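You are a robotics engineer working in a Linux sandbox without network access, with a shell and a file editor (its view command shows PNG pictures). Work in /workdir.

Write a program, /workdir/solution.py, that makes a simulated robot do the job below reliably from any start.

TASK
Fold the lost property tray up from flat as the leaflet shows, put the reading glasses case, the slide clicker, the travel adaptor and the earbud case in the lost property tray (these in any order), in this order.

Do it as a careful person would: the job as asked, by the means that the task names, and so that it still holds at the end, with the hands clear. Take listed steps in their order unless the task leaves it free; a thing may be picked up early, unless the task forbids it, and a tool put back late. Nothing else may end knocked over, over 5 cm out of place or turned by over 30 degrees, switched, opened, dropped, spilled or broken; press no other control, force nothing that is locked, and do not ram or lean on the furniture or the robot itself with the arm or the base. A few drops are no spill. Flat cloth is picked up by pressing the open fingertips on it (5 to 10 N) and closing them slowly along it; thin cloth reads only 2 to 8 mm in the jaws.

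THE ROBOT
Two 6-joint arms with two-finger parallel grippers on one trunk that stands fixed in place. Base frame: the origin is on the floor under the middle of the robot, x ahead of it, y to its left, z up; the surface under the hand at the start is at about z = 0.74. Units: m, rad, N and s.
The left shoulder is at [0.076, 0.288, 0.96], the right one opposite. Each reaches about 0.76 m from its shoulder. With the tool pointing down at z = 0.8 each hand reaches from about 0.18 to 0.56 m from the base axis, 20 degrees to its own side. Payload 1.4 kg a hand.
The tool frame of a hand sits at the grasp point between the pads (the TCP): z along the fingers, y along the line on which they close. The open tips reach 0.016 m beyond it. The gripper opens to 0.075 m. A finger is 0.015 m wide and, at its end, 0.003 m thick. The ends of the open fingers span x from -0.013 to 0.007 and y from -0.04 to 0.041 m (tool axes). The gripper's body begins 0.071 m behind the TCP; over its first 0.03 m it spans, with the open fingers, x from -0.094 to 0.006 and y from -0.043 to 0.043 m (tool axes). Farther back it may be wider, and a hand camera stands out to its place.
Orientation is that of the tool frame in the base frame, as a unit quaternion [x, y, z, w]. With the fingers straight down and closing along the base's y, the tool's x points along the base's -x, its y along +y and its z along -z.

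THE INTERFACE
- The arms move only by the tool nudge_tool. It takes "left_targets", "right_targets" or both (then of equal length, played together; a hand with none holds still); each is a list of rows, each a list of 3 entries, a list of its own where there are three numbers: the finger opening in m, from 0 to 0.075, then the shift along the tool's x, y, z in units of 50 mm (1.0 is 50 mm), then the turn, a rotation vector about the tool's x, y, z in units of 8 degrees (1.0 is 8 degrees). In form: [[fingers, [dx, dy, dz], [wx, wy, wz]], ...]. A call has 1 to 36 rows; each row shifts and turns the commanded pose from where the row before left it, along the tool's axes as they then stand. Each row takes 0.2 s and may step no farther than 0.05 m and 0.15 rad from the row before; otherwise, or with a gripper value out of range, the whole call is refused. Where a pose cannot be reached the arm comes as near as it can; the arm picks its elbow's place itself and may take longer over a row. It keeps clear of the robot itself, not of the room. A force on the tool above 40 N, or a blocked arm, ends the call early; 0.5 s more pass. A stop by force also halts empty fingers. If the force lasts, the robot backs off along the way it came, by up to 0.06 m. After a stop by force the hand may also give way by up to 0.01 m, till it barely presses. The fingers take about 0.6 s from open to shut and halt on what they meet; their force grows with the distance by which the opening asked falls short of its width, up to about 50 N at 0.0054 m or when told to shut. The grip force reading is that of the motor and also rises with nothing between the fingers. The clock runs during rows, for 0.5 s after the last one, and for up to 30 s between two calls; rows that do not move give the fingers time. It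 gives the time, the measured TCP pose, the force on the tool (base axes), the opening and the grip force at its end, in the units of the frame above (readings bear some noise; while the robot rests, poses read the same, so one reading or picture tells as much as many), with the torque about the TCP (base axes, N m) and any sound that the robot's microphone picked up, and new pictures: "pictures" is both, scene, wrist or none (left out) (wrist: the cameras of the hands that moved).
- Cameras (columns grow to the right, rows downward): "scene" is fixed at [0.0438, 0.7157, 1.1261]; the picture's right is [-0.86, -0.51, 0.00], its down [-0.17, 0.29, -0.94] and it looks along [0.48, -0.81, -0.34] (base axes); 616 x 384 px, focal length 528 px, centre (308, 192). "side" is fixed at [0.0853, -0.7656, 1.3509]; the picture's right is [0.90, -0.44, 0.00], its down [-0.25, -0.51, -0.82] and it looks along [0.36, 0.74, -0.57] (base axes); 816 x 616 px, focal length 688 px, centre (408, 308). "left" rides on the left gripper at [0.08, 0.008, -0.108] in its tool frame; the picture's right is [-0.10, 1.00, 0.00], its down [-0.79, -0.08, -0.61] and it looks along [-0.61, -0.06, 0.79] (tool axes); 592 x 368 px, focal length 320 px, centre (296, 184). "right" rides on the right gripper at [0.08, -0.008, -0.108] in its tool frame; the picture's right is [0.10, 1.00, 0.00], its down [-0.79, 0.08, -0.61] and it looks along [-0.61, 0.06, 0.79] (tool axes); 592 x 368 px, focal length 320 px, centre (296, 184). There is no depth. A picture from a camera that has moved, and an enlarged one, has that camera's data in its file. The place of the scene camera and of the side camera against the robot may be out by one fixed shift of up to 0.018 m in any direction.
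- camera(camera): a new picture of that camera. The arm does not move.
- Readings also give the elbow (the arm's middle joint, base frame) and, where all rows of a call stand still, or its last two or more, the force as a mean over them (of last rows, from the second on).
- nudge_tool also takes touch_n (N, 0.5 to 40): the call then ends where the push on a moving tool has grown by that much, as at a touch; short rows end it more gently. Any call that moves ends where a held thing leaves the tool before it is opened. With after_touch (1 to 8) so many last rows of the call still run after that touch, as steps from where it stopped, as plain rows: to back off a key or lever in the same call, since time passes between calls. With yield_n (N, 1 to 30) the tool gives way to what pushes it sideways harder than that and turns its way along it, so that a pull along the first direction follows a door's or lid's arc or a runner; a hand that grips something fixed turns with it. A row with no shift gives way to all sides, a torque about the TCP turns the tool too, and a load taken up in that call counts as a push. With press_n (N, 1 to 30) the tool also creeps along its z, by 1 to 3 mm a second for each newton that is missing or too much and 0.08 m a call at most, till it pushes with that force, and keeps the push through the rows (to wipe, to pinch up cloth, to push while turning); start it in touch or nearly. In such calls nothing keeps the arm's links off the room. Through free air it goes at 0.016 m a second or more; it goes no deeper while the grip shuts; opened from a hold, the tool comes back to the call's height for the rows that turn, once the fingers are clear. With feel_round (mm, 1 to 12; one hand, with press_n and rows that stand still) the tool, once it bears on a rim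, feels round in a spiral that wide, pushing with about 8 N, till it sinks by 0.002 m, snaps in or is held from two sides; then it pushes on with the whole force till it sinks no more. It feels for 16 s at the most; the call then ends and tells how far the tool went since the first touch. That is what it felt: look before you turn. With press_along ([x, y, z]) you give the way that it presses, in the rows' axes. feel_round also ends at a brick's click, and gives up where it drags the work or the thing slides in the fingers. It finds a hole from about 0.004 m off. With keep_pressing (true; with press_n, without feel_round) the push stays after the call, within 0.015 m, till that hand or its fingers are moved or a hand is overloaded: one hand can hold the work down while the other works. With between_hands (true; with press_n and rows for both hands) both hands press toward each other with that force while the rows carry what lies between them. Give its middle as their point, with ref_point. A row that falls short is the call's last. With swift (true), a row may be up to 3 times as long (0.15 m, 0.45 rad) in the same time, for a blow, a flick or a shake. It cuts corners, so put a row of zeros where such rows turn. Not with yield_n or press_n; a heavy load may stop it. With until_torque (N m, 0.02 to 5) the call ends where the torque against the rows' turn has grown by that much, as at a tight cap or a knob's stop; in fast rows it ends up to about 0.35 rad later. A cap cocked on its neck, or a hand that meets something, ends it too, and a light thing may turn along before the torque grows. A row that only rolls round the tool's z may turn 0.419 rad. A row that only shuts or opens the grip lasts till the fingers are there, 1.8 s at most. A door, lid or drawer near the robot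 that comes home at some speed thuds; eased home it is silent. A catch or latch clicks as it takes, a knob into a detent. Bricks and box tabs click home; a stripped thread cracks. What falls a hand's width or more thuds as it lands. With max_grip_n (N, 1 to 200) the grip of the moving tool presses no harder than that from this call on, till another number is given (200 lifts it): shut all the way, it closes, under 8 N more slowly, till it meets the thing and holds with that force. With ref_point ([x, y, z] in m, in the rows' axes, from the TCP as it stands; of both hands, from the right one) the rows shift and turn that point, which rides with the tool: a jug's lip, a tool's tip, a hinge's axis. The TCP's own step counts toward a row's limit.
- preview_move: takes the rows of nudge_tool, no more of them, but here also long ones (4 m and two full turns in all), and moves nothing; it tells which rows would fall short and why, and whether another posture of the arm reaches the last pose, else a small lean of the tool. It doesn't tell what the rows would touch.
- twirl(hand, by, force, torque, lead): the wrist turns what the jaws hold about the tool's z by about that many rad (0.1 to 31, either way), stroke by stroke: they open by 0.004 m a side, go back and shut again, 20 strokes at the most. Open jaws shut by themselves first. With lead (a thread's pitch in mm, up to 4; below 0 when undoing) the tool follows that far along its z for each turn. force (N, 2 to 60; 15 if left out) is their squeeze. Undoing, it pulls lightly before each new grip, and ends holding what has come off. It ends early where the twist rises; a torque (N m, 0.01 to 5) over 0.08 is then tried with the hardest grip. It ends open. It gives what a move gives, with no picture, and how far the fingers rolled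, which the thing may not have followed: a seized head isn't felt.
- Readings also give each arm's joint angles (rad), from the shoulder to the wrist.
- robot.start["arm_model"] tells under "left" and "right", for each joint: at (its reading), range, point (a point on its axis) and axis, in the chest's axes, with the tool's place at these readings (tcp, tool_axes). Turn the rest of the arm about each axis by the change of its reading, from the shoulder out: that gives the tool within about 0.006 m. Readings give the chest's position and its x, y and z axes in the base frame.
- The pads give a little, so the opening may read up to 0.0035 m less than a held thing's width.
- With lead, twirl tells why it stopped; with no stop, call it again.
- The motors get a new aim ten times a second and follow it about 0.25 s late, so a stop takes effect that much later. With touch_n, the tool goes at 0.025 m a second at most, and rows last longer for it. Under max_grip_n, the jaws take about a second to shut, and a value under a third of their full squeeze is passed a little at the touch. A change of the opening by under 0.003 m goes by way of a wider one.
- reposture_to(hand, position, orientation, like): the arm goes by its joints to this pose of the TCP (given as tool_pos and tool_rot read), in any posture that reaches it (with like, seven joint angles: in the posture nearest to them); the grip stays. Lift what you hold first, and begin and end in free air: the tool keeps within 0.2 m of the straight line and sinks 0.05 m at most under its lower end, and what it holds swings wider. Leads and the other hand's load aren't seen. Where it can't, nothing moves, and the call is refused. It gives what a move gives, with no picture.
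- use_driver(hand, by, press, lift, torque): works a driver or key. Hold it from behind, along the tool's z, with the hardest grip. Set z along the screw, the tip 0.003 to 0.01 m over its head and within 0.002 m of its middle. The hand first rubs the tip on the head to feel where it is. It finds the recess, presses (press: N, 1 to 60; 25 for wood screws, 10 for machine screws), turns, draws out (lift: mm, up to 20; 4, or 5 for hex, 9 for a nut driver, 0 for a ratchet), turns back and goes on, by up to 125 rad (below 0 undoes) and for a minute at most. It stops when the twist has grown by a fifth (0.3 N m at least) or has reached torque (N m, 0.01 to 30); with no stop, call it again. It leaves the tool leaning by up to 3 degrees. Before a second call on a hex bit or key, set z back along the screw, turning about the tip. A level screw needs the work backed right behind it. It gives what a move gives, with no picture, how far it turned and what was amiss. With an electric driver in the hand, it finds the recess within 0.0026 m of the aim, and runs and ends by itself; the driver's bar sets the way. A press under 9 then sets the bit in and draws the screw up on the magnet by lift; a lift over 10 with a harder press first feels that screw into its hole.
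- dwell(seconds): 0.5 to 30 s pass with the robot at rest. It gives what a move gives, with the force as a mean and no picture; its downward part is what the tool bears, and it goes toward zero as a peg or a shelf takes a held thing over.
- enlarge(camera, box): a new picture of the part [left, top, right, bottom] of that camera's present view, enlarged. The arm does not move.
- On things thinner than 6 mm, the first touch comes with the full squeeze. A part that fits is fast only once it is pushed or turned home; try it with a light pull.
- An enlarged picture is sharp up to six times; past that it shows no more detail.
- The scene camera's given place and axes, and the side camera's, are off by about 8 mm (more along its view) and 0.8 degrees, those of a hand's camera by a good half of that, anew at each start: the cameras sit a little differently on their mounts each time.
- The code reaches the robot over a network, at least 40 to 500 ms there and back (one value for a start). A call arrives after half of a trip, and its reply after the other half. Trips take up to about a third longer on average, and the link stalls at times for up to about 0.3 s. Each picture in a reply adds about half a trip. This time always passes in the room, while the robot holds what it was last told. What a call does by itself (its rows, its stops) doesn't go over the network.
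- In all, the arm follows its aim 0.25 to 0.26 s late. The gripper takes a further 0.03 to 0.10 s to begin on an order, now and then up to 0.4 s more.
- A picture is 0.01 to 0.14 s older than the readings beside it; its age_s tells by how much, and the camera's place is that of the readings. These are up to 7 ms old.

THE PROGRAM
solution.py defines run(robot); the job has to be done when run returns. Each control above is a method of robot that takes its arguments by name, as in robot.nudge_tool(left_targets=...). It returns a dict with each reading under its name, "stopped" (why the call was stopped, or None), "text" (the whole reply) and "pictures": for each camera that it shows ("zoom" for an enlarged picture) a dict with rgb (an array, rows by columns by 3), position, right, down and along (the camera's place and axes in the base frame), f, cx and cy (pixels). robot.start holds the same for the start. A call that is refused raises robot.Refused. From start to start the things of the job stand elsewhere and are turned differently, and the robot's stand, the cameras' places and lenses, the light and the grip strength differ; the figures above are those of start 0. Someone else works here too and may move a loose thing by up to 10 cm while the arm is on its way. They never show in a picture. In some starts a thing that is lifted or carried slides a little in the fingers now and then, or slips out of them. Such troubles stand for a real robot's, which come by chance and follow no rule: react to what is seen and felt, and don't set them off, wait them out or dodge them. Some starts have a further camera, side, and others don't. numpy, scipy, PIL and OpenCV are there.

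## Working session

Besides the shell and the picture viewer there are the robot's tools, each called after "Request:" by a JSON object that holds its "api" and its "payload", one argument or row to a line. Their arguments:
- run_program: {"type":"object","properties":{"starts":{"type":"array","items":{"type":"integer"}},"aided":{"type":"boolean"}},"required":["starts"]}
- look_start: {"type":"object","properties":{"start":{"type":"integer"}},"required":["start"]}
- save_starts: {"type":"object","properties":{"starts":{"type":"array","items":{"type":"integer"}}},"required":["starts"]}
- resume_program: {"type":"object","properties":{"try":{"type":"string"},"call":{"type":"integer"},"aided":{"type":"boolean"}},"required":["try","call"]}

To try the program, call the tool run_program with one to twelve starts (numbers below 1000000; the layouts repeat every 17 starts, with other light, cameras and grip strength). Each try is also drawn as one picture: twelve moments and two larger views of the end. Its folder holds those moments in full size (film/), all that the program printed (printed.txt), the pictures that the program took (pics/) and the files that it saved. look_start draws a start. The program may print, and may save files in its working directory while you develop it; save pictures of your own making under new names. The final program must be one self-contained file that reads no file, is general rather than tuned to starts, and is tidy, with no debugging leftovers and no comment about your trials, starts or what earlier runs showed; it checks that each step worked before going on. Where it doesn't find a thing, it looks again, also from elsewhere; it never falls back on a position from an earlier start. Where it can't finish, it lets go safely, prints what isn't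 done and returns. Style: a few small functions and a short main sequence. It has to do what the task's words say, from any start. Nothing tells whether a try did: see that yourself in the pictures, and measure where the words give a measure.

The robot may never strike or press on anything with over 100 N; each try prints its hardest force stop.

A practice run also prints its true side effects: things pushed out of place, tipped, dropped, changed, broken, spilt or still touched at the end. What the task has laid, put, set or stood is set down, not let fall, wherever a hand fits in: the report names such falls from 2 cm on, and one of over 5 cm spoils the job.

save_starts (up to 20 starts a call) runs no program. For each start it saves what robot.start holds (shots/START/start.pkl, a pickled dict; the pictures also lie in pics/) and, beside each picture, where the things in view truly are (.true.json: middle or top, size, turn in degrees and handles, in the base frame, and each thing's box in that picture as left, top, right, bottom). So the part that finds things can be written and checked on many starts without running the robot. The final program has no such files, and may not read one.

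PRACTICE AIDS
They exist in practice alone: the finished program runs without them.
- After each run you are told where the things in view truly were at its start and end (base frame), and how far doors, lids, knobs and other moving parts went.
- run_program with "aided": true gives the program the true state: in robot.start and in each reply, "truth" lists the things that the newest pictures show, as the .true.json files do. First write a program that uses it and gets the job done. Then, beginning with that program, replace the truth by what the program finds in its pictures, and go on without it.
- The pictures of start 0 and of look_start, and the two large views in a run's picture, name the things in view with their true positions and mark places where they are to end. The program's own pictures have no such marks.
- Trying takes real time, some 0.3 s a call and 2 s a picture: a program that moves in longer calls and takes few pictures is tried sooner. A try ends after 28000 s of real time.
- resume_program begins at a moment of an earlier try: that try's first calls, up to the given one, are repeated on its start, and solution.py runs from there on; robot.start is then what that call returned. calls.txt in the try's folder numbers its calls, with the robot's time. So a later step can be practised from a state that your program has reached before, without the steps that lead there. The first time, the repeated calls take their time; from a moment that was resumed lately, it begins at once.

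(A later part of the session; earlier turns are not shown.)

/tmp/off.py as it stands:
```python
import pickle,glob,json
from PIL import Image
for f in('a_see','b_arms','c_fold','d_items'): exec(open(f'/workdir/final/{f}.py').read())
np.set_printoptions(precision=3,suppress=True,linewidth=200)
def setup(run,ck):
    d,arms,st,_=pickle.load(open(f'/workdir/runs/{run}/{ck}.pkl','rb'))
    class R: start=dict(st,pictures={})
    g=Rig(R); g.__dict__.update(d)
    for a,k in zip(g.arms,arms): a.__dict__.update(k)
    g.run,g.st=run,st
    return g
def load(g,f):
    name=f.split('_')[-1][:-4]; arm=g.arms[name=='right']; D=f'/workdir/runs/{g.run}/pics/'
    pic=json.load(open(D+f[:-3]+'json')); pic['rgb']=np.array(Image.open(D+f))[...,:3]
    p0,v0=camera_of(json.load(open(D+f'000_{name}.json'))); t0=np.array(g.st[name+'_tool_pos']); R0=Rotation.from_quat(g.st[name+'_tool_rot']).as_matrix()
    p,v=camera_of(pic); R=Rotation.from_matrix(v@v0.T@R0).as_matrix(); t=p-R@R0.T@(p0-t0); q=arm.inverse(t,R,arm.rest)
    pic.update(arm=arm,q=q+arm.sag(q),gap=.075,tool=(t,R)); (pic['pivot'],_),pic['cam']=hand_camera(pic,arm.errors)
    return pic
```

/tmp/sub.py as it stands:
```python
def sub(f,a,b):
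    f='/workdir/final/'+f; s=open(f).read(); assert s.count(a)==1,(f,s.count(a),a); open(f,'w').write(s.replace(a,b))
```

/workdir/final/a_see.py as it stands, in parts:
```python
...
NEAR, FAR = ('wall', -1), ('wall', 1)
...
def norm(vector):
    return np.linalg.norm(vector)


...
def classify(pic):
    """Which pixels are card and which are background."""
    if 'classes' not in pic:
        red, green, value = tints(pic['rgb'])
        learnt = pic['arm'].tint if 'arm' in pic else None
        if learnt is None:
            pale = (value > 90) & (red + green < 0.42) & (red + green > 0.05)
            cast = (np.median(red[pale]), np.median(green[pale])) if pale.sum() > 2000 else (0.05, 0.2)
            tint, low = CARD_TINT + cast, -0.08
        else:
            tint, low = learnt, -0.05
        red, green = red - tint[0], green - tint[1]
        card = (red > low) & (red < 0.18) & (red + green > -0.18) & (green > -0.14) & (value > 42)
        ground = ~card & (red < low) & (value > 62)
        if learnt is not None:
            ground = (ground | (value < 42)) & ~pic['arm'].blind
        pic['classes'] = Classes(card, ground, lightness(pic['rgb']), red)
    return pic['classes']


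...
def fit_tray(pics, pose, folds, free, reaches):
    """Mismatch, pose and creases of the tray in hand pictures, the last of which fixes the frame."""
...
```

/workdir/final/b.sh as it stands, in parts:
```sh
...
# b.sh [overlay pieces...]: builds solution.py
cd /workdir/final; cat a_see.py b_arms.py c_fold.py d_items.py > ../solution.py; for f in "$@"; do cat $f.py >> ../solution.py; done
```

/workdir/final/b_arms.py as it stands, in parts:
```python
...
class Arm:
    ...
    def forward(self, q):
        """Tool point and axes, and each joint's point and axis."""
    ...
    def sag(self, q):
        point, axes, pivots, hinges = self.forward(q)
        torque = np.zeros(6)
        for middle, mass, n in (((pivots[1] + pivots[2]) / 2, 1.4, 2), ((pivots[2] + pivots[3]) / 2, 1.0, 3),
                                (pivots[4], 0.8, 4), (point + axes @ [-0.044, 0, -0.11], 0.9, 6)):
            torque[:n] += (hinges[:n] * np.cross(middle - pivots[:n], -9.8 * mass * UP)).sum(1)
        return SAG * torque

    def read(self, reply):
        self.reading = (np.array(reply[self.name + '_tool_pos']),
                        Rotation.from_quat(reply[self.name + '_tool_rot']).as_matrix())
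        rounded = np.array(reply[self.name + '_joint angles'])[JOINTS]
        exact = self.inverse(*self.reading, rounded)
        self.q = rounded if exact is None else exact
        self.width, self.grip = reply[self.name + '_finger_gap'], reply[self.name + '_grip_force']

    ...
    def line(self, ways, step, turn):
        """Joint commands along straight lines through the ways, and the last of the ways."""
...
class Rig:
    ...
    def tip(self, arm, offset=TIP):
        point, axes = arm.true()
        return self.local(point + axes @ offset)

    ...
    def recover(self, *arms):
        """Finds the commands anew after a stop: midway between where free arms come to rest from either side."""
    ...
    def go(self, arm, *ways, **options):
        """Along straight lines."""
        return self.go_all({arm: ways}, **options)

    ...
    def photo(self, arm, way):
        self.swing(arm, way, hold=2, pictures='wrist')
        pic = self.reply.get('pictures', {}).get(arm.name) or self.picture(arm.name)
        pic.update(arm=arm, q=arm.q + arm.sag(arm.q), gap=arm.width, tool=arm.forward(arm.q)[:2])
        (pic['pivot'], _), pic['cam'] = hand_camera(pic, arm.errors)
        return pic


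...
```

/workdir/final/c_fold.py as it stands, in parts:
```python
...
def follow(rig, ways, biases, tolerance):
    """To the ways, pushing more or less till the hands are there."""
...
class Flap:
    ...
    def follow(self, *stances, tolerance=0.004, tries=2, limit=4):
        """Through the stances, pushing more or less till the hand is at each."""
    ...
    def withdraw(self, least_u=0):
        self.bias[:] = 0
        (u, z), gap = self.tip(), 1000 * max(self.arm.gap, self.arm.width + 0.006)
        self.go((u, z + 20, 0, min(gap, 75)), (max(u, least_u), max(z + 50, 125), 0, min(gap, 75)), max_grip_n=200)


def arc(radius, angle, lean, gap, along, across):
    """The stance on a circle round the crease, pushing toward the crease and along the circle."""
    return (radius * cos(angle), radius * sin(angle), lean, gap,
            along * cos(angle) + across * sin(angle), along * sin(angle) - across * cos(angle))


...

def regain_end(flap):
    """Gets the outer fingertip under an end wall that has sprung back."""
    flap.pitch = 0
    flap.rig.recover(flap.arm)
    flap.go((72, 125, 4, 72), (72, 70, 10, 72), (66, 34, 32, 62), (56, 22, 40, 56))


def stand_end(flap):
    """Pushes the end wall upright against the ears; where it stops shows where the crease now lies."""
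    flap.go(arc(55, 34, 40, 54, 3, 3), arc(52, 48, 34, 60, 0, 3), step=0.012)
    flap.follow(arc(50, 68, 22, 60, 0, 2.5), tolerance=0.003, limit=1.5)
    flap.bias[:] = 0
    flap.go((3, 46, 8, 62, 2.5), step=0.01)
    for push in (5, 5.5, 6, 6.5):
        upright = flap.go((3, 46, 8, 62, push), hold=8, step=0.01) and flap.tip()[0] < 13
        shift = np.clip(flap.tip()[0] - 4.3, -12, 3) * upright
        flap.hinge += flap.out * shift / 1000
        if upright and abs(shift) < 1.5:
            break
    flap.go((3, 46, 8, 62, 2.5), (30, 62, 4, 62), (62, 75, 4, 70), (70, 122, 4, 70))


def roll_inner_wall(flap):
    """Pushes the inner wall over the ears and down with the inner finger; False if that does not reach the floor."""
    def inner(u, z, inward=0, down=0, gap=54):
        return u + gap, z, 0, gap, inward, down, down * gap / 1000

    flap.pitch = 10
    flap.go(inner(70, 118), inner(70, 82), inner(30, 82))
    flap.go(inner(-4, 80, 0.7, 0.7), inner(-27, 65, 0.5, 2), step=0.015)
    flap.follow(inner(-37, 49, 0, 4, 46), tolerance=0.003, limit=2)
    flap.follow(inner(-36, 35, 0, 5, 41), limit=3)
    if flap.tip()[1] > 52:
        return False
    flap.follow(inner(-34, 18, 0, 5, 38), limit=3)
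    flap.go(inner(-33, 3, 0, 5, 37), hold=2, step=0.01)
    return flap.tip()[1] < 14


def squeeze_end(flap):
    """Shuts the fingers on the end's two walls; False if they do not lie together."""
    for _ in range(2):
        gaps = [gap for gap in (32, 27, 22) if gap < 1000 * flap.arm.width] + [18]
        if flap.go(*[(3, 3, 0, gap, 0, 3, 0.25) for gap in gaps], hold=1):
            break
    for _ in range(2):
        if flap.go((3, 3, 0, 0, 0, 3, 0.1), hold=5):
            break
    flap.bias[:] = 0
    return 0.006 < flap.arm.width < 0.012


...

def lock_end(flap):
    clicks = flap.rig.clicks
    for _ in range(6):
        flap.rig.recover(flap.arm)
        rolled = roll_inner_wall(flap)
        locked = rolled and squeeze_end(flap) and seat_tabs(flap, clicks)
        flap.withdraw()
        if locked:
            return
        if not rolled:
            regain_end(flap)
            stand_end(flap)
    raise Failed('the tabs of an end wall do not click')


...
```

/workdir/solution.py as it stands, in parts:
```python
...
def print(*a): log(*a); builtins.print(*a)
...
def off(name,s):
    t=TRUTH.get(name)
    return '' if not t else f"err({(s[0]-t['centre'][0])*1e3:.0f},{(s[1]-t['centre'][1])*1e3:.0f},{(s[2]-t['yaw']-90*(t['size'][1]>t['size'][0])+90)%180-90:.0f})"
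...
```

View /tmp/m.png

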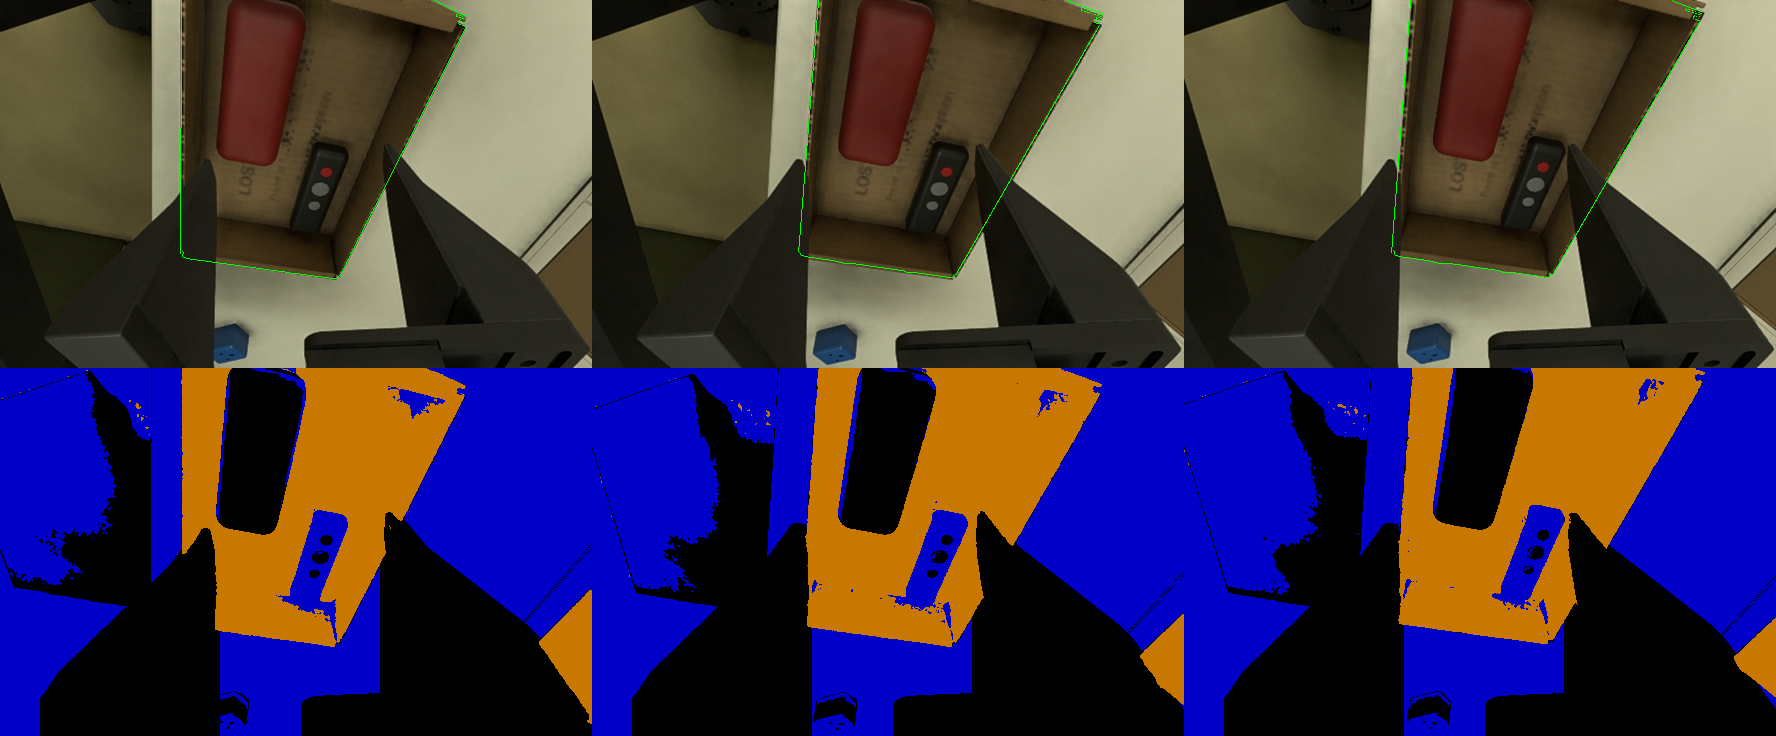

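```bash
cd /workdir/final; python3 - <<'E'
exec(open('/tmp/sub.py').read())
sub('a_see.py','''(green > -0.14) & (value > 42)
''','''(green > -0.14)
        card &= value > (20 if pic.get('shaded') else 42)
''')
sub('a_see.py','''            ground = (ground | (value < 42)) & ~pic['arm'].blind''','''            ground = (ground | (value < 42) & ~card) & ~pic['arm'].blind''')
sub('b_arms.py','''        pic.update(arm=arm, q=arm.q + arm.sag(arm.q), gap=arm.width, tool=arm.forward(arm.q)[:2])
''','''        pic.update(arm=arm, q=arm.q + arm.sag(arm.q), gap=arm.width, tool=arm.forward(arm.q)[:2],
                   shaded=min(self.folds.get(wall, 0) for wall in (NEAR, FAR)) > 68)
''')
s=open('c_fold.py').read()
i=s.index('def regain_end'); j=s.index('def squeeze_end')
s=s[:i]+'''def stand_end(flap):
    """Pushes the end wall upright against the ears; where it stops shows whether the tray has slid."""
    flap.go(arc(55, 34, 40, 54, 3, 3), arc(52, 48, 34, 60, 0, 3), step=0.012)
    flap.follow(arc(50, 68, 22, 60, 0, 2.5), tolerance=0.003, limit=1.5)
    flap.bias[:], hinge = 0, flap.hinge
    flap.go((3, 46, 8, 62, 2.5), step=0.01)
    for push in (5, 5.5, 6, 6.5):
        if flap.go((3, 46, 8, 62, push), hold=8, step=0.01) and flap.tip()[0] < 13:
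            shift = min(flap.tip()[0] - 7, 1)
            flap.hinge = flap.hinge + flap.out * shift / 1000
            if shift > -4 or norm(flap.hinge - hinge) > 0.018:
                break
    if norm(flap.hinge - hinge) > 0.018:
        flap.hinge = hinge
        flap.withdraw()
    else:
        flap.go((3, 46, 8, 62, 2.5), (30, 62, 4, 62), (62, 75, 4, 70), (70, 122, 4, 70))


def restand_end(flap):
    """Pushes an end wall that has sprung back upright again, from outside with shut fingers."""
    flap.pitch = 0
    flap.rig.recover(flap.arm)
    flap.go((85, 125, 0, 40), (85, 70, 20, 2), (68, 14, 35, 2))
    flap.go(arc(50, 20, 35, 2, 0, 1), arc(46, 50, 32, 2, 0, 3), (6, 42, 28, 2, 5), hold=25, step=0.012)
    flap.go((6, 42, 28, 2, 2), (45, 50, 24, 2), (80, 80, 12, 2), (90, 125, 4, 2))


def roll_inner_wall(flap, wider):
    """Pushes the inner wall over the ears and down with the inner finger; False if that does not reach the floor."""
    def inner(u, z, inward=0, down=0, gap=54):
        return u + gap, z, 0, gap, inward, down, down * gap / 1000

    flap.pitch = 10
    flap.go(inner(70, 118), inner(70, 82), inner(30, 82))
    flap.go(inner(-4, 80, 0.7, 0.7), inner(-27 - wider / 4, 65, 0.5, 2), step=0.015)
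    flap.follow(inner(-37 - wider / 4, 49, 0, 4, 46 + wider), tolerance=0.003, limit=2)
    flap.follow(inner(-36 - wider / 4, 35, 0, 5, 41 + wider), limit=3)
    if flap.tip()[1] > 52:
        return False
    flap.follow(inner(-34, 18, 0, 5, 38), limit=3)
    flap.go(inner(-33, 3, 0, 5, 37), hold=2, step=0.01)
    return flap.tip()[1] < 14


'''+s[j:]
open('c_fold.py','w').write(s)
sub('c_fold.py','''    for _ in range(6):
        flap.rig.recover(flap.arm)
        rolled = roll_inner_wall(flap)
''','''    for wider in (0, 10, 0, 14, 6, -4, 10, 0):
        flap.rig.recover(flap.arm)
        rolled = roll_inner_wall(flap, wider)
''')
sub('c_fold.py','''        if not rolled:
            regain_end(flap)
            stand_end(flap)
''','''        if wider and not rolled:
            restand_end(flap)
''')
sub('c_fold.py','''def lock_end(flap):
''','''def lock_end(flap):
    """Rolls the inner wall in till its tabs click, each time with another opening of the fingers."""
''')
E
./b.sh; python3 dry.py 012345 12 2>&1 | tail -3; awk 'length>120' ../solution.py | wc -l; wc -l ../solution.py; sed -n 1,30p a_see.py; grep -n "#" ../solution.py | cut -c1-130 | tail -32
cat > /tmp/t.py <<'E'
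import os; os.environ['OMP_NUM_THREADS']=os.environ['OPENBLAS_NUM_THREADS']='1'
exec(open('/tmp/off.py').read())
for s in range(100,112):
    run=f'116_start{s}'; line=[]
    for ck,free,gs in (('raise_long_walls',[('ear',-1,1),('ear',1,1)],(0,0)),('fold_ears',[('outer',1)],(0,))):
        g=setup(run,ck); n=pickle.load(open(f'/workdir/runs/{run}/{ck}.pkl','rb'))[3]
        calls=[l for l in open(f'/workdir/runs/{run}/calls.txt')]
        fs=sorted(f for f in os.listdir(f'/workdir/runs/{run}/pics') if f.endswith('left.png') and int(f[:3])>n)
        best=None
        for f in fs[:4]:
            p=load(g,f); r=[]
            for sh in (0,1):
                p['shaded']=sh; p.pop('classes',0); r.append(fit_tray([p],g.pose,{**g.folds,**dict(zip(free,gs))},free,(30,18,9,4)))
            if best is None or r[0][0]<best[0][0]: best=r
        line.append('>'.join(f'{k[0]:.2f}({k[1][0]*1e3:.0f},{k[1][1]*1e3:.0f},{k[2][NEAR]:.0f},{k[2][FAR]:.0f},{k[2][free[0]]:.0f})' for k in best))
    print(s,*line)
E
timeout 100 python3 /tmp/t.py
```

```text
12 500 (0.039, 'fold_ear<fold_ear_pair<fold_ea') tra(-59,10,0)>0.49,-0.39 rea(38,20,0) sli(-103,10,0) ear(-34,10,0) tra(-10,10,0)
0
1737 ../solution.py
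"""Folds the lost property tray up from its flat blank and sets the four lost things down in it.

Tray frame: X across the tray (away from the robot), Y along it (to the left), z up from the table.
A pose on the table is (x, y, turn) in the base frame. Lengths are in metres unless said otherwise,
angles in degrees, joint angles in radians. `a` picks a long wall (+1 far, -1 near) and `side` an end
or a hand (+1 left, -1 right).
"""
from collections import namedtuple

import cv2
import numpy as np
from scipy.ndimage import map_coordinates
from scipy.spatial.transform import Rotation

TABLE = 0.74
HALF_CARD = 0.0015
FLOOR_X, FLOOR_Y, WALL = 0.0765, 0.1233, 0.0528
NEAR, FAR = ('wall', -1), ('wall', 1)
OPEN = 0.075
UP = np.array([0.0, 0.0, 1.0])
TIP = np.array([0.0, 0.0, 0.016])
DOWN = np.diag([-1.0, 1.0, -1.0])

# Length, width and height, and the place in the tray, where each thing lies with its length along Y.
Item = namedtuple('Item', 'size slot')
ITEMS = {
    'reading glasses case': Item((0.125, 0.052, 0.032), (-0.036, 0.036)),
    'slide clicker': Item((0.105, 0.034, 0.020), (0.044, -0.047)),
    'earbud case': Item((0.060, 0.046, 0.024), (0.033, 0.055)),
    'travel adaptor': Item((0.054, 0.044, 0.038), (-0.024, -0.068)),
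24:# Length, width and height, and the place in the tray, where each thing lies with its length along Y.
66:# ---------------------------------------------------------------- the blank
138:# ---------------------------------------------------------------- seeing the tray
368:# ---------------------------------------------------------------- seeing the things and the table
459:# ---------------------------------------------------------------- the arms
462:STIFFNESS = np.array([76, 76, 76, 10.5, 10.5, 11])       # of the motors, N m per rad
463:SAG = np.radians([0, 0.1, 0.05, 0.75, 1.0, 0])           # unseen bend per N m of the arm's weight
464:FLEX = np.radians([0.1, 0.1, 0.05, 0.75, 1.0, 0.5])      # unseen bend per N m of outside load
468:# A true tool pose, the finger opening (None keeps it) and the force and torque to exert there.
488:        self.errors = np.zeros(12)                       # joint offsets, then the camera's shift and turn
748:# ---------------------------------------------------------------- looking
888:# ---------------------------------------------------------------- holding and sliding the tray
1029:# ---------------------------------------------------------------- the long walls
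1211:# ---------------------------------------------------------------- the ears
1258:# ---------------------------------------------------------------- the end walls
1427:# ---------------------------------------------------------------- the things
1429:# A hold is the array (x, y, z, yaw, pitch, roll) of a hand on a thing; z is the height of the thing's bottom.
1432:FOUND = 0.3              # the least likeness of a thing in a picture
1433:FIRM = 6                 # the least grip force on a held thing, N
1704:# ---------------------------------------------------------------- the job
100 0.06(396,-39,84,87,25)>0.02(397,-40,84,88,26) 0.05(398,-45,82,86,1)>0.02(398,-45,82,86,1)
101 0.02(401,42,83,82,0)>0.02(401,42,83,82,0) 0.02(399,40,82,87,2)>0.02(399,40,82,87,2)
102 0.04(390,-37,83,82,-1)>0.02(390,-37,83,82,-1) 0.13(388,-41,82,87,2)>0.02(388,-41,82,86,2)
103 0.03(396,-42,83,81,-0)>0.03(396,-42,83,81,-0) 0.02(394,-46,82,87,1)>0.02(394,-46,82,87,1)
104 0.01(381,47,76,81,2)>0.01(381,47,76,81,2) 0.04(398,37,80,87,1)>0.02(398,37,80,87,1)
105 0.03(400,-1,84,81,0)>0.03(400,-1,84,81,0) 0.02(398,-5,83,87,1)>0.02(398,-5,83,87,1)
106 0.03(396,23,87,89,0)>0.02(396,22,87,89,0) 0.02(392,2,82,90,2)>0.02(392,2,82,89,2)
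107 0.02(412,-28,83,81,-1)>0.02(412,-28,83,81,-1) 0.02(410,-33,82,86,2)>0.02(410,-32,82,86,2)
108 0.02(401,56,84,81,-0)>0.02(401,56,84,81,-0) 0.03(398,52,83,87,2)>0.02(398,52,83,87,2)
109 0.02(396,-32,84,81,-0)>0.02(396,-32,84,81,-0) 0.02(395,-36,83,86,1)>0.02(395,-36,83,86,1)
110 0.02(405,-30,83,82,-0)>0.02(405,-30,83,82,-0) 0.03(403,-35,82,87,1)>0.02(403,-35,82,87,1)
111 0.01(388,52,76,80,3)>0.01(388,52,76,80,3) 0.03(401,37,79,87,1)>0.02(401,37,79,87,1)
```

Request:
{"api": "run_program", "payload": {
  "starts": [112,113,114,115,116,117,118,119,120,121,122,123],
  "aided": false
}}

```text
start 112: the program ran to its end; ended at 970 s after 506 calls; force stops 0; side effects: none; picture: runs/117_start112/film.png
truly, at the start (base frame, m): lost property tray middle [0.409, -0.13, 0.741], turned -96.0 degrees; reading glasses case middle [0.656, 0.287, 0.756], turned 169.0 degrees; lost property tray inside top [0.413, -0.13, 0.743], turned -96.0 degrees; slide clicker middle [0.437, -0.422, 0.75], turned -132.0 degrees; travel adaptor middle [0.337, -0.477, 0.759], turned -158.0 degrees; earbud case middle [0.414, 0.218, 0.752], turned -129.0 degrees; lost property tray left front ear middle [0.324, 0.034, 0.741], turned to 0.0 degrees (shut 90.0, open 0.0); lost property tray right front ear middle [0.292, -0.273, 0.741], turned to 0.0 degrees (shut 90.0, open 0.0); lost property tray front wall middle [0.307, -0.119, 0.741], turned to 0.0 degrees (shut 90.0, open 0.0); lost property tray right outer wall middle [0.394, -0.279, 0.741], turned to 0.0 degrees (shut 90.0, open 0.0); lost property tray right wall top middle [0.391, -0.309, 0.741], turned to 0.0 degrees (shut 90.0, open 0.0); lost property tray left outer wall middle [0.425, 0.02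, 0.741], turned to 0.0 degrees (shut 90.0, open 0.0); lost property tray left wall top middle [0.428, 0.049, 0.741], turned to 0.0 degrees (shut 90.0, open 0.0); lost property tray left inner wall middle [0.431, 0.079, 0.741], turned to 0.0 degrees (shut 90.0, open 0.0); lost property tray right inner wall middle [0.388, -0.338, 0.741], turned to 0.0 degrees (shut 90.0, open 0.0); lost property tray right back ear middle [0.495, -0.294, 0.741], turned to 0.0 degrees (shut 90.0, open 0.0)
truly, at the end (base frame, m): lost property tray middle [0.372, -0.033, 0.741], turned -87.0 degrees; reading glasses case middle [0.744, 0.3, 0.756], turned 157.0 degrees; lost property tray inside top [0.376, -0.033, 0.743], turned -87.0 degrees; slide clicker middle [0.437, -0.422, 0.75], turned -132.0 degrees; travel adaptor middle [0.337, -0.477, 0.759], turned -158.0 degrees; earbud case middle [0.365, 0.379, 0.752], turned -160.0 degrees; lost property tray right wall top middle [0.379, -0.153, 0.794], turned to 94.5 degrees (shut 90.0, open 0.0); lost property tray right front ear middle [0.336, -0.155, 0.767], turned to 89.6 degrees (shut 90.0, open 0.0); lost property tray right outer wall middle [0.379, -0.157, 0.768], turned to 89.5 degrees (shut 90.0, open 0.0); lost property tray right inner wall middle [0.378, -0.149, 0.768], turned to 84.7 degrees (shut 90.0, open 0.0); lost property tray right back ear middle [0.422, -0.151, 0.769], turned to 89.6 degrees (shut 90.0, open 0.0); lost property tray left wall top middle [0.366, 0.087, 0.795], turned to 85.4 degrees (shut 90.0, open 0.0); lost property tray left front ear middle [0.324, 0.085, 0.767], turned to 89.6 degrees (shut 90.0, open 0.0); lost property tray left outer wall middle [0.366, 0.09, 0.768], turned to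 89.5 degrees (shut 90.0, open 0.0); lost property tray left inner wall middle [0.366, 0.083, 0.769], turned to 93.8 degrees (shut 90.0, open 0.0); lost property tray left back ear middle [0.41, 0.089, 0.769], turned to 89.6 degrees (shut 90.0, open 0.0)
truly, parts that move: lost property tray left front ear turns from 90 (shut) to 0 (open) degrees: 0 at the start, -5.3 to 152.4 on the way, 89.6 at the end; lost property tray right front ear turns from 90 (shut) to 0 (open) degrees: 0 at the start, -5.3 to 151.7 on the way, 89.6 at the end; lost property tray front wall turns from 90 (shut) to 0 (open) degrees: 0 at the start, 0 to 138.4 on the way, 89.7 at the end; lost property tray right outer wall turns from 90 (shut) to 0 (open) degrees: 0 at the start, 0 to 90.5 on the way, 89.5 at the end; lost property tray right wall top turns from 90 (shut) to 0 (open) degrees: 0 at the start, -0.1 to 106.2 on the way, 94.5 at the end; lost property tray left outer wall turns from 90 (shut) to 0 (open) degrees: 0 at the start, 0 to 90.7 on the way, 89.5 at the end; lost property tray left wall top turns from 90 (shut) to 0 (open) degrees: 0 at the start, -0.2 to 105.1 on the way, 85.4 at the end; lost property tray left inner wall turns from 90 (shut) to 0 (open) degrees: 0 at the start, -0.1 to 110.2 on the way, 93.8 at the end
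Stopped: the reading glasses case is out of reach. Not done: put the things in the tray

start 113: the program ran to its end; ended at 797 s after 408 calls; force stops 0; side effects: none; picture: runs/117_start113/film.png
truly, at the start (base frame, m): lost property tray middle [0.368, 0.009, 0.741], turned -74.0 degrees; reading glasses case middle [0.391, 0.394, 0.756], turned -175.0 degrees; lost property tray inside top [0.372, 0.01, 0.743], turned -74.0 degrees; slide clicker middle [0.329, -0.398, 0.75], turned -16.0 degrees; travel adaptor middle [0.238, -0.315, 0.759], turned 21.0 degrees; earbud case middle [0.224, 0.302, 0.752], turned 58.0 degrees; lost property tray left outer wall middle [0.326, 0.153, 0.741], turned to 0.0 degrees (shut 90.0, open 0.0); lost property tray left wall top middle [0.317, 0.182, 0.741], turned to 0.0 degrees (shut 90.0, open 0.0); lost property tray left front ear middle [0.227, 0.128, 0.741], turned to 0.0 degrees (shut 90.0, open 0.0); lost property tray left inner wall middle [0.309, 0.21, 0.741], turned to 0.0 degrees (shut 90.0, open 0.0); lost property tray left back ear middle [0.422, 0.186, 0.741], turned to 0.0 degrees (shut 90.0, open 0.0); lost property tray front wall middle [0.269, -0.02, 0.741], turned to 0.0 degrees (shut 90.0, open 0.0); lost property tray right front ear middle [0.314, -0.168, 0.741], turned to 0.0 degrees (shut 90.0, open 0.0); lost property tray back wall middle [0.467, 0.039, 0.741], turned to 0.0 degrees (shut 90.0, open 0.0); lost property tray right outer wall middle [0.411, -0.135, 0.741], turned to 0.0 degrees (shut 90.0, open 0.0); lost property tray right wall top middle [0.419, -0.163, 0.741], turned to 0.0 degrees (shut 90.0, open 0.0)
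truly, at the end (base frame, m): lost property tray middle [0.395, 0.014, 0.741], turned -92.0 degrees; reading glasses case middle [0.391, 0.394, 0.756], turned -175.0 degrees; lost property tray inside top [0.399, 0.014, 0.743], turned -92.0 degrees; slide clicker middle [0.329, -0.398, 0.75], turned -16.0 degrees; travel adaptor middle [0.238, -0.315, 0.759], turned 21.0 degrees; earbud case middle [0.224, 0.302, 0.752], turned 58.0 degrees; lost property tray left inner wall middle [0.401, 0.221, 0.757], turned to -0.8 degrees (shut 90.0, open 0.0); lost property tray left front ear middle [0.346, 0.136, 0.777], turned to 89.1 degrees (shut 90.0, open 0.0); lost property tray left wall top middle [0.401, 0.194, 0.746], turned to 17.3 degrees (shut 90.0, open 0.0); lost property tray right inner wall middle [0.389, -0.195, 0.742], turned to 0.0 degrees (shut 90.0, open 0.0); lost property tray left outer wall middle [0.4, 0.164, 0.743], turned to 4.0 degrees (shut 90.0, open 0.0); lost property tray right front ear middle [0.339, -0.104, 0.777], turned to 88.9 degrees (shut 90.0, open 0.0); lost property tray right wall top middle [0.389, -0.165, 0.742], turned to -0.1 degrees (shut 90.0, open 0.0); lost property tray left back ear middle [0.447, 0.134, 0.773], turned to 88.6 degrees (shut 90.0, open 0.0); lost property tray right outer wall middle [0.39, -0.136, 0.742], turned to 0.2 degrees (shut 90.0, open 0.0); lost property tray right back ear middle [0.439, -0.108, 0.773], turned to 87.7 degrees (shut 90.0, open 0.0)
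truly, parts that move: lost property tray left outer wall turns from 90 (shut) to 0 (open) degrees: 0 at the start, -0.1 to 21.8 on the way, 4 at the end; lost property tray left wall top turns from 90 (shut) to 0 (open) degrees: 0 at the start, -0.2 to 81 on the way, 17.3 at the end; lost property tray left front ear turns from 90 (shut) to 0 (open) degrees: 0 at the start, -1.4 to 151.3 on the way, 89.1 at the end; lost property tray left inner wall turns from 90 (shut) to 0 (open) degrees: 0 at the start, -1.8 to 14.8 on the way, -0.8 at the end; lost property tray left back ear turns from 90 (shut) to 0 (open) degrees: 0 at the start, -18.5 to 150.6 on the way, 88.6 at the end; lost property tray front wall turns from 90 (shut) to 0 (open) degrees: 0 at the start, 0 to 132.7 on the way, 70.3 at the end; lost property tray right front ear turns from 90 (shut) to 0 (open) degrees: 0 at the start, 0 to 151.6 on the way, 88.9 at the end; lost property tray back wall turns from 90 (shut) to 0 (open) degrees: 0 at the start, 0 to 142.9 on the way, 77.9 at the end
Stopped: the tabs of an end wall do not click. Not done: fold the end walls up and lock them; put the things in the tray

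start 114: the program ran to its end; ended at 952 s after 485 calls; force stops 1, the hardest at 40 N; side effects: none; picture: runs/117_start114/film.png
truly, at the start (base frame, m): lost property tray middle [0.48, -0.045, 0.741], turned 91.0 degrees; reading glasses case middle [0.537, 0.362, 0.756], turned 128.0 degrees; lost property tray inside top [0.476, -0.045, 0.743], turned 91.0 degrees; slide clicker middle [0.391, -0.47, 0.75], turned -13.0 degrees; travel adaptor middle [0.436, -0.352, 0.759], turned 31.0 degrees; earbud case middle [0.404, 0.291, 0.752], turned 146.0 degrees; lost property tray right back ear middle [0.374, 0.107, 0.741], turned to 0.0 degrees (shut 90.0, open 0.0); lost property tray left back ear middle [0.382, -0.202, 0.741], turned to 0.0 degrees (shut 90.0, open 0.0); lost property tray back wall middle [0.376, -0.048, 0.741], turned to 0.0 degrees (shut 90.0, open 0.0); lost property tray right wall top middle [0.475, 0.135, 0.741], turned to 0.0 degrees (shut 90.0, open 0.0); lost property tray right inner wall middle [0.474, 0.164, 0.741], turned to 0.0 degrees (shut 90.0, open 0.0); lost property tray right outer wall middle [0.476, 0.105, 0.741], turned to 0.0 degrees (shut 90.0, open 0.0); lost property tray left outer wall middle [0.483, -0.195, 0.741], turned to 0.0 degrees (shut 90.0, open 0.0); lost property tray left wall top middle [0.484, -0.225, 0.741], turned to 0.0 degrees (shut 90.0, open 0.0); lost property tray left inner wall middle [0.485, -0.254, 0.741], turned to 0.0 degrees (shut 90.0, open 0.0); lost property tray right front ear middle [0.577, 0.112, 0.741], turned to 0.0 degrees (shut 90.0, open 0.0)
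truly, at the end (base frame, m): lost property tray middle [0.396, -0.031, 0.741], turned 89.0 degrees; reading glasses case middle [0.362, 0.01, 0.759], turned -1.0 degrees; lost property tray inside top [0.392, -0.031, 0.743], turned 89.0 degrees; slide clicker middle [0.433, -0.08, 0.753], turned 178.0 degrees; travel adaptor middle [0.37, -0.106, 0.762], turned 180.0 degrees; earbud case middle [0.428, 0.029, 0.755], turned 89.0 degrees; lost property tray left wall top middle [0.393, -0.151, 0.794], turned to 91.2 degrees (shut 90.0, open 0.0); lost property tray left back ear middle [0.351, -0.15, 0.767], turned to 89.6 degrees (shut 90.0, open 0.0); lost property tray left outer wall middle [0.393, -0.155, 0.768], turned to 89.5 degrees (shut 90.0, open 0.0); lost property tray left inner wall middle [0.393, -0.148, 0.768], turned to 88.0 degrees (shut 90.0, open 0.0); lost property tray left front ear middle [0.436, -0.152, 0.768], turned to 89.6 degrees (shut 90.0, open 0.0); lost property tray right wall top middle [0.399, 0.089, 0.794], turned to 93.9 degrees (shut 90.0, open 0.0); lost property tray right back ear middle [0.356, 0.09, 0.767], turned to 89.6 degrees (shut 90.0, open 0.0); lost property tray right outer wall middle [0.399, 0.092, 0.768], turned to 89.5 degrees (shut 90.0, open 0.0); lost property tray right inner wall middle [0.399, 0.085, 0.768], turned to 85.3 degrees (shut 90.0, open 0.0); lost property tray right front ear middle [0.442, 0.088, 0.768], turned to 89.6 degrees (shut 90.0, open 0.0)
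truly, parts that move: lost property tray right back ear turns from 90 (shut) to 0 (open) degrees: 0 at the start, -2.9 to 151.3 on the way, 89.6 at the end; lost property tray left back ear turns from 90 (shut) to 0 (open) degrees: 0 at the start, -2.9 to 151 on the way, 89.6 at the end; lost property tray back wall turns from 90 (shut) to 0 (open) degrees: 0 at the start, 0 to 136.7 on the way, 89.7 at the end; lost property tray right wall top turns from 90 (shut) to 0 (open) degrees: 0 at the start, -0.2 to 104.3 on the way, 93.9 at the end; lost property tray right inner wall turns from 90 (shut) to 0 (open) degrees: 0 at the start, -0.2 to 101 on the way, 85.3 at the end; lost property tray right outer wall turns from 90 (shut) to 0 (open) degrees: 0 at the start, -0.1 to 90.8 on the way, 89.5 at the end; lost property tray left outer wall turns from 90 (shut) to 0 (open) degrees: 0 at the start, 0 to 90.5 on the way, 89.5 at the end; lost property tray left wall top turns from 90 (shut) to 0 (open) degrees: 0 at the start, -0.2 to 106.6 on the way, 91.2 at the end
The tray is folded and the four things are in it.

start 115: the program ran to its end; ended at 1028 s after 536 calls; force stops 1, the hardest at 40 N; side effects: none; picture: runs/117_start115/film.png
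truly, at the start (base frame, m): lost property tray middle [0.401, -0.044, 0.741], turned -99.0 degrees; reading glasses case middle [0.547, 0.386, 0.756], turned -72.0 degrees; lost property tray inside top [0.405, -0.045, 0.743], turned -99.0 degrees; slide clicker middle [0.448, -0.441, 0.75], turned -103.0 degrees; travel adaptor middle [0.391, -0.334, 0.759], turned -71.0 degrees; earbud case middle [0.575, 0.221, 0.752], turned 41.0 degrees; lost property tray right outer wall middle [0.378, -0.192, 0.741], turned to 0.0 degrees (shut 90.0, open 0.0); lost property tray right wall top middle [0.373, -0.222, 0.741], turned to 0.0 degrees (shut 90.0, open 0.0); lost property tray right front ear middle [0.277, -0.18, 0.741], turned to 0.0 degrees (shut 90.0, open 0.0); lost property tray right inner wall middle [0.369, -0.251, 0.741], turned to 0.0 degrees (shut 90.0, open 0.0); lost property tray right back ear middle [0.478, -0.212, 0.741], turned to 0.0 degrees (shut 90.0, open 0.0); lost property tray front wall middle [0.3, -0.028, 0.741], turned to 0.0 degrees (shut 90.0, open 0.0); lost property tray back wall middle [0.503, -0.06, 0.741], turned to 0.0 degrees (shut 90.0, open 0.0); lost property tray left outer wall middle [0.425, 0.104, 0.741], turned to 0.0 degrees (shut 90.0, open 0.0); lost property tray left front ear middle [0.325, 0.124, 0.741], turned to 0.0 degrees (shut 90.0, open 0.0); lost property tray left wall top middle [0.43, 0.134, 0.741], turned to 0.0 degrees (shut 90.0, open 0.0)
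truly, at the end (base frame, m): lost property tray middle [0.388, -0.027, 0.741], turned -86.0 degrees; reading glasses case middle [0.348, 0.011, 0.759], turned -178.0 degrees; lost property tray inside top [0.392, -0.026, 0.743], turned -86.0 degrees; slide clicker middle [0.429, -0.069, 0.753], turned 4.0 degrees; travel adaptor middle [0.366, -0.099, 0.762], turned 5.0 degrees; earbud case middle [0.419, 0.028, 0.755], turned -85.0 degrees; lost property tray right front ear middle [0.354, -0.149, 0.767], turned to 89.6 degrees (shut 90.0, open 0.0); lost property tray right wall top middle [0.396, -0.147, 0.794], turned to 92.5 degrees (shut 90.0, open 0.0); lost property tray right outer wall middle [0.397, -0.15, 0.768], turned to 89.5 degrees (shut 90.0, open 0.0); lost property tray right inner wall middle [0.396, -0.143, 0.768], turned to 86.7 degrees (shut 90.0, open 0.0); lost property tray left wall top middle [0.38, 0.093, 0.795], turned to 90.2 degrees (shut 90.0, open 0.0); lost property tray left front ear middle [0.338, 0.09, 0.767], turned to 89.6 degrees (shut 90.0, open 0.0); lost property tray right back ear middle [0.44, -0.144, 0.769], turned to 89.6 degrees (shut 90.0, open 0.0); lost property tray left outer wall middle [0.38, 0.097, 0.768], turned to 89.5 degrees (shut 90.0, open 0.0); lost property tray left inner wall middle [0.381, 0.089, 0.768], turned to 89.0 degrees (shut 90.0, open 0.0); lost property tray left back ear middle [0.424, 0.096, 0.769], turned to 89.6 degrees (shut 90.0, open 0.0)
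truly, parts that move: lost property tray right outer wall turns from 90 (shut) to 0 (open) degrees: 0 at the start, 0 to 90.5 on the way, 89.5 at the end; lost property tray right wall top turns from 90 (shut) to 0 (open) degrees: 0 at the start, -0.2 to 106.1 on the way, 92.5 at the end; lost property tray right front ear turns from 90 (shut) to 0 (open) degrees: 0 at the start, -3.2 to 151.3 on the way, 89.6 at the end; lost property tray right inner wall turns from 90 (shut) to 0 (open) degrees: 0 at the start, 0 to 111.3 on the way, 86.7 at the end; lost property tray right back ear turns from 90 (shut) to 0 (open) degrees: 0 at the start, -21.3 to 150.4 on the way, 89.6 at the end; lost property tray front wall turns from 90 (shut) to 0 (open) degrees: 0 at the start, 0 to 136.9 on the way, 89.1 at the end; lost property tray back wall turns from 90 (shut) to 0 (open) degrees: 0 at the start, -0.1 to 143.8 on the way, 86.1 at the end; lost property tray left outer wall turns from 90 (shut) to 0 (open) degrees: 0 at the start, -0.2 to 90.8 on the way, 89.5 at the end
The tray is folded and the four things are in it.

start 116: the program ran to its end; ended at 1018 s after 513 calls; force stops 0; side effects: none; picture: runs/117_start116/film.png
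truly, at the start (base frame, m): lost property tray middle [0.35, -0.085, 0.741], turned -92.0 degrees; reading glasses case middle [0.427, 0.281, 0.756], turned 42.0 degrees; lost property tray inside top [0.354, -0.085, 0.743], turned -92.0 degrees; slide clicker middle [0.255, -0.422, 0.75], turned -127.0 degrees; travel adaptor middle [0.331, -0.524, 0.759], turned -86.0 degrees; earbud case middle [0.221, 0.335, 0.752], turned 172.0 degrees; lost property tray right wall top middle [0.344, -0.265, 0.741], turned to 0.0 degrees (shut 90.0, open 0.0); lost property tray right outer wall middle [0.345, -0.235, 0.741], turned to 0.0 degrees (shut 90.0, open 0.0); lost property tray right front ear middle [0.243, -0.235, 0.741], turned to 0.0 degrees (shut 90.0, open 0.0); lost property tray right inner wall middle [0.343, -0.294, 0.741], turned to 0.0 degrees (shut 90.0, open 0.0); lost property tray right back ear middle [0.446, -0.243, 0.741], turned to 0.0 degrees (shut 90.0, open 0.0); lost property tray front wall middle [0.247, -0.081, 0.741], turned to 0.0 degrees (shut 90.0, open 0.0); lost property tray back wall middle [0.453, -0.089, 0.741], turned to 0.0 degrees (shut 90.0, open 0.0); lost property tray left inner wall middle [0.358, 0.124, 0.741], turned to 0.0 degrees (shut 90.0, open 0.0); lost property tray left outer wall middle [0.356, 0.065, 0.741], turned to 0.0 degrees (shut 90.0, open 0.0); lost property tray left wall top middle [0.357, 0.095, 0.741], turned to 0.0 degrees (shut 90.0, open 0.0)
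truly, at the end (base frame, m): lost property tray middle [0.406, -0.055, 0.741], turned -90.0 degrees; reading glasses case middle [0.37, -0.014, 0.759], turned 1.0 degrees; lost property tray inside top [0.41, -0.055, 0.743], turned -90.0 degrees; slide clicker middle [0.445, -0.1, 0.753], turned 1.0 degrees; travel adaptor middle [0.378, -0.129, 0.762], turned 0.0 degrees; earbud case middle [0.437, 0.0, 0.755], turned 89.0 degrees; lost property tray right front ear middle [0.363, -0.174, 0.767], turned to 89.6 degrees (shut 90.0, open 0.0); lost property tray right wall top middle [0.405, -0.175, 0.794], turned to 94.0 degrees (shut 90.0, open 0.0); lost property tray right outer wall middle [0.405, -0.178, 0.768], turned to 89.5 degrees (shut 90.0, open 0.0); lost property tray right inner wall middle [0.405, -0.171, 0.768], turned to 85.2 degrees (shut 90.0, open 0.0); lost property tray right back ear middle [0.449, -0.175, 0.768], turned to 89.6 degrees (shut 90.0, open 0.0); lost property tray left front ear middle [0.365, 0.066, 0.767], turned to 89.6 degrees (shut 90.0, open 0.0); lost property tray left wall top middle [0.407, 0.066, 0.795], turned to 90.3 degrees (shut 90.0, open 0.0); lost property tray front wall middle [0.329, -0.054, 0.768], turned to 89.1 degrees (shut 90.0, open 0.0); lost property tray left outer wall middle [0.407, 0.069, 0.768], turned to 89.5 degrees (shut 90.0, open 0.0); lost property tray left inner wall middle [0.407, 0.062, 0.768], turned to 89.0 degrees (shut 90.0, open 0.0)
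truly, parts that move: lost property tray right wall top turns from 90 (shut) to 0 (open) degrees: 0 at the start, -0.2 to 109.3 on the way, 94 at the end; lost property tray right outer wall turns from 90 (shut) to 0 (open) degrees: 0 at the start, 0 to 90.5 on the way, 89.5 at the end; lost property tray right front ear turns from 90 (shut) to 0 (open) degrees: 0 at the start, -4.4 to 151.7 on the way, 89.6 at the end; lost property tray right inner wall turns from 90 (shut) to 0 (open) degrees: 0 at the start, -0.1 to 105.9 on the way, 85.2 at the end; lost property tray right back ear turns from 90 (shut) to 0 (open) degrees: 0 at the start, -22.1 to 151.6 on the way, 89.6 at the end; lost property tray front wall turns from 90 (shut) to 0 (open) degrees: 0 at the start, 0 to 136.7 on the way, 89.1 at the end; lost property tray back wall turns from 90 (shut) to 0 (open) degrees: 0 at the start, 0 to 144.1 on the way, 87.3 at the end; lost property tray left inner wall turns from 90 (shut) to 0 (open) degrees: 0 at the start, 0 to 110.6 on the way, 89 at the end
The tray is folded and the four things are in it.

start 117: the program ran to its end; ended at 995 s after 476 calls; force stops 0; side effects: none; picture: runs/117_start117/film.png
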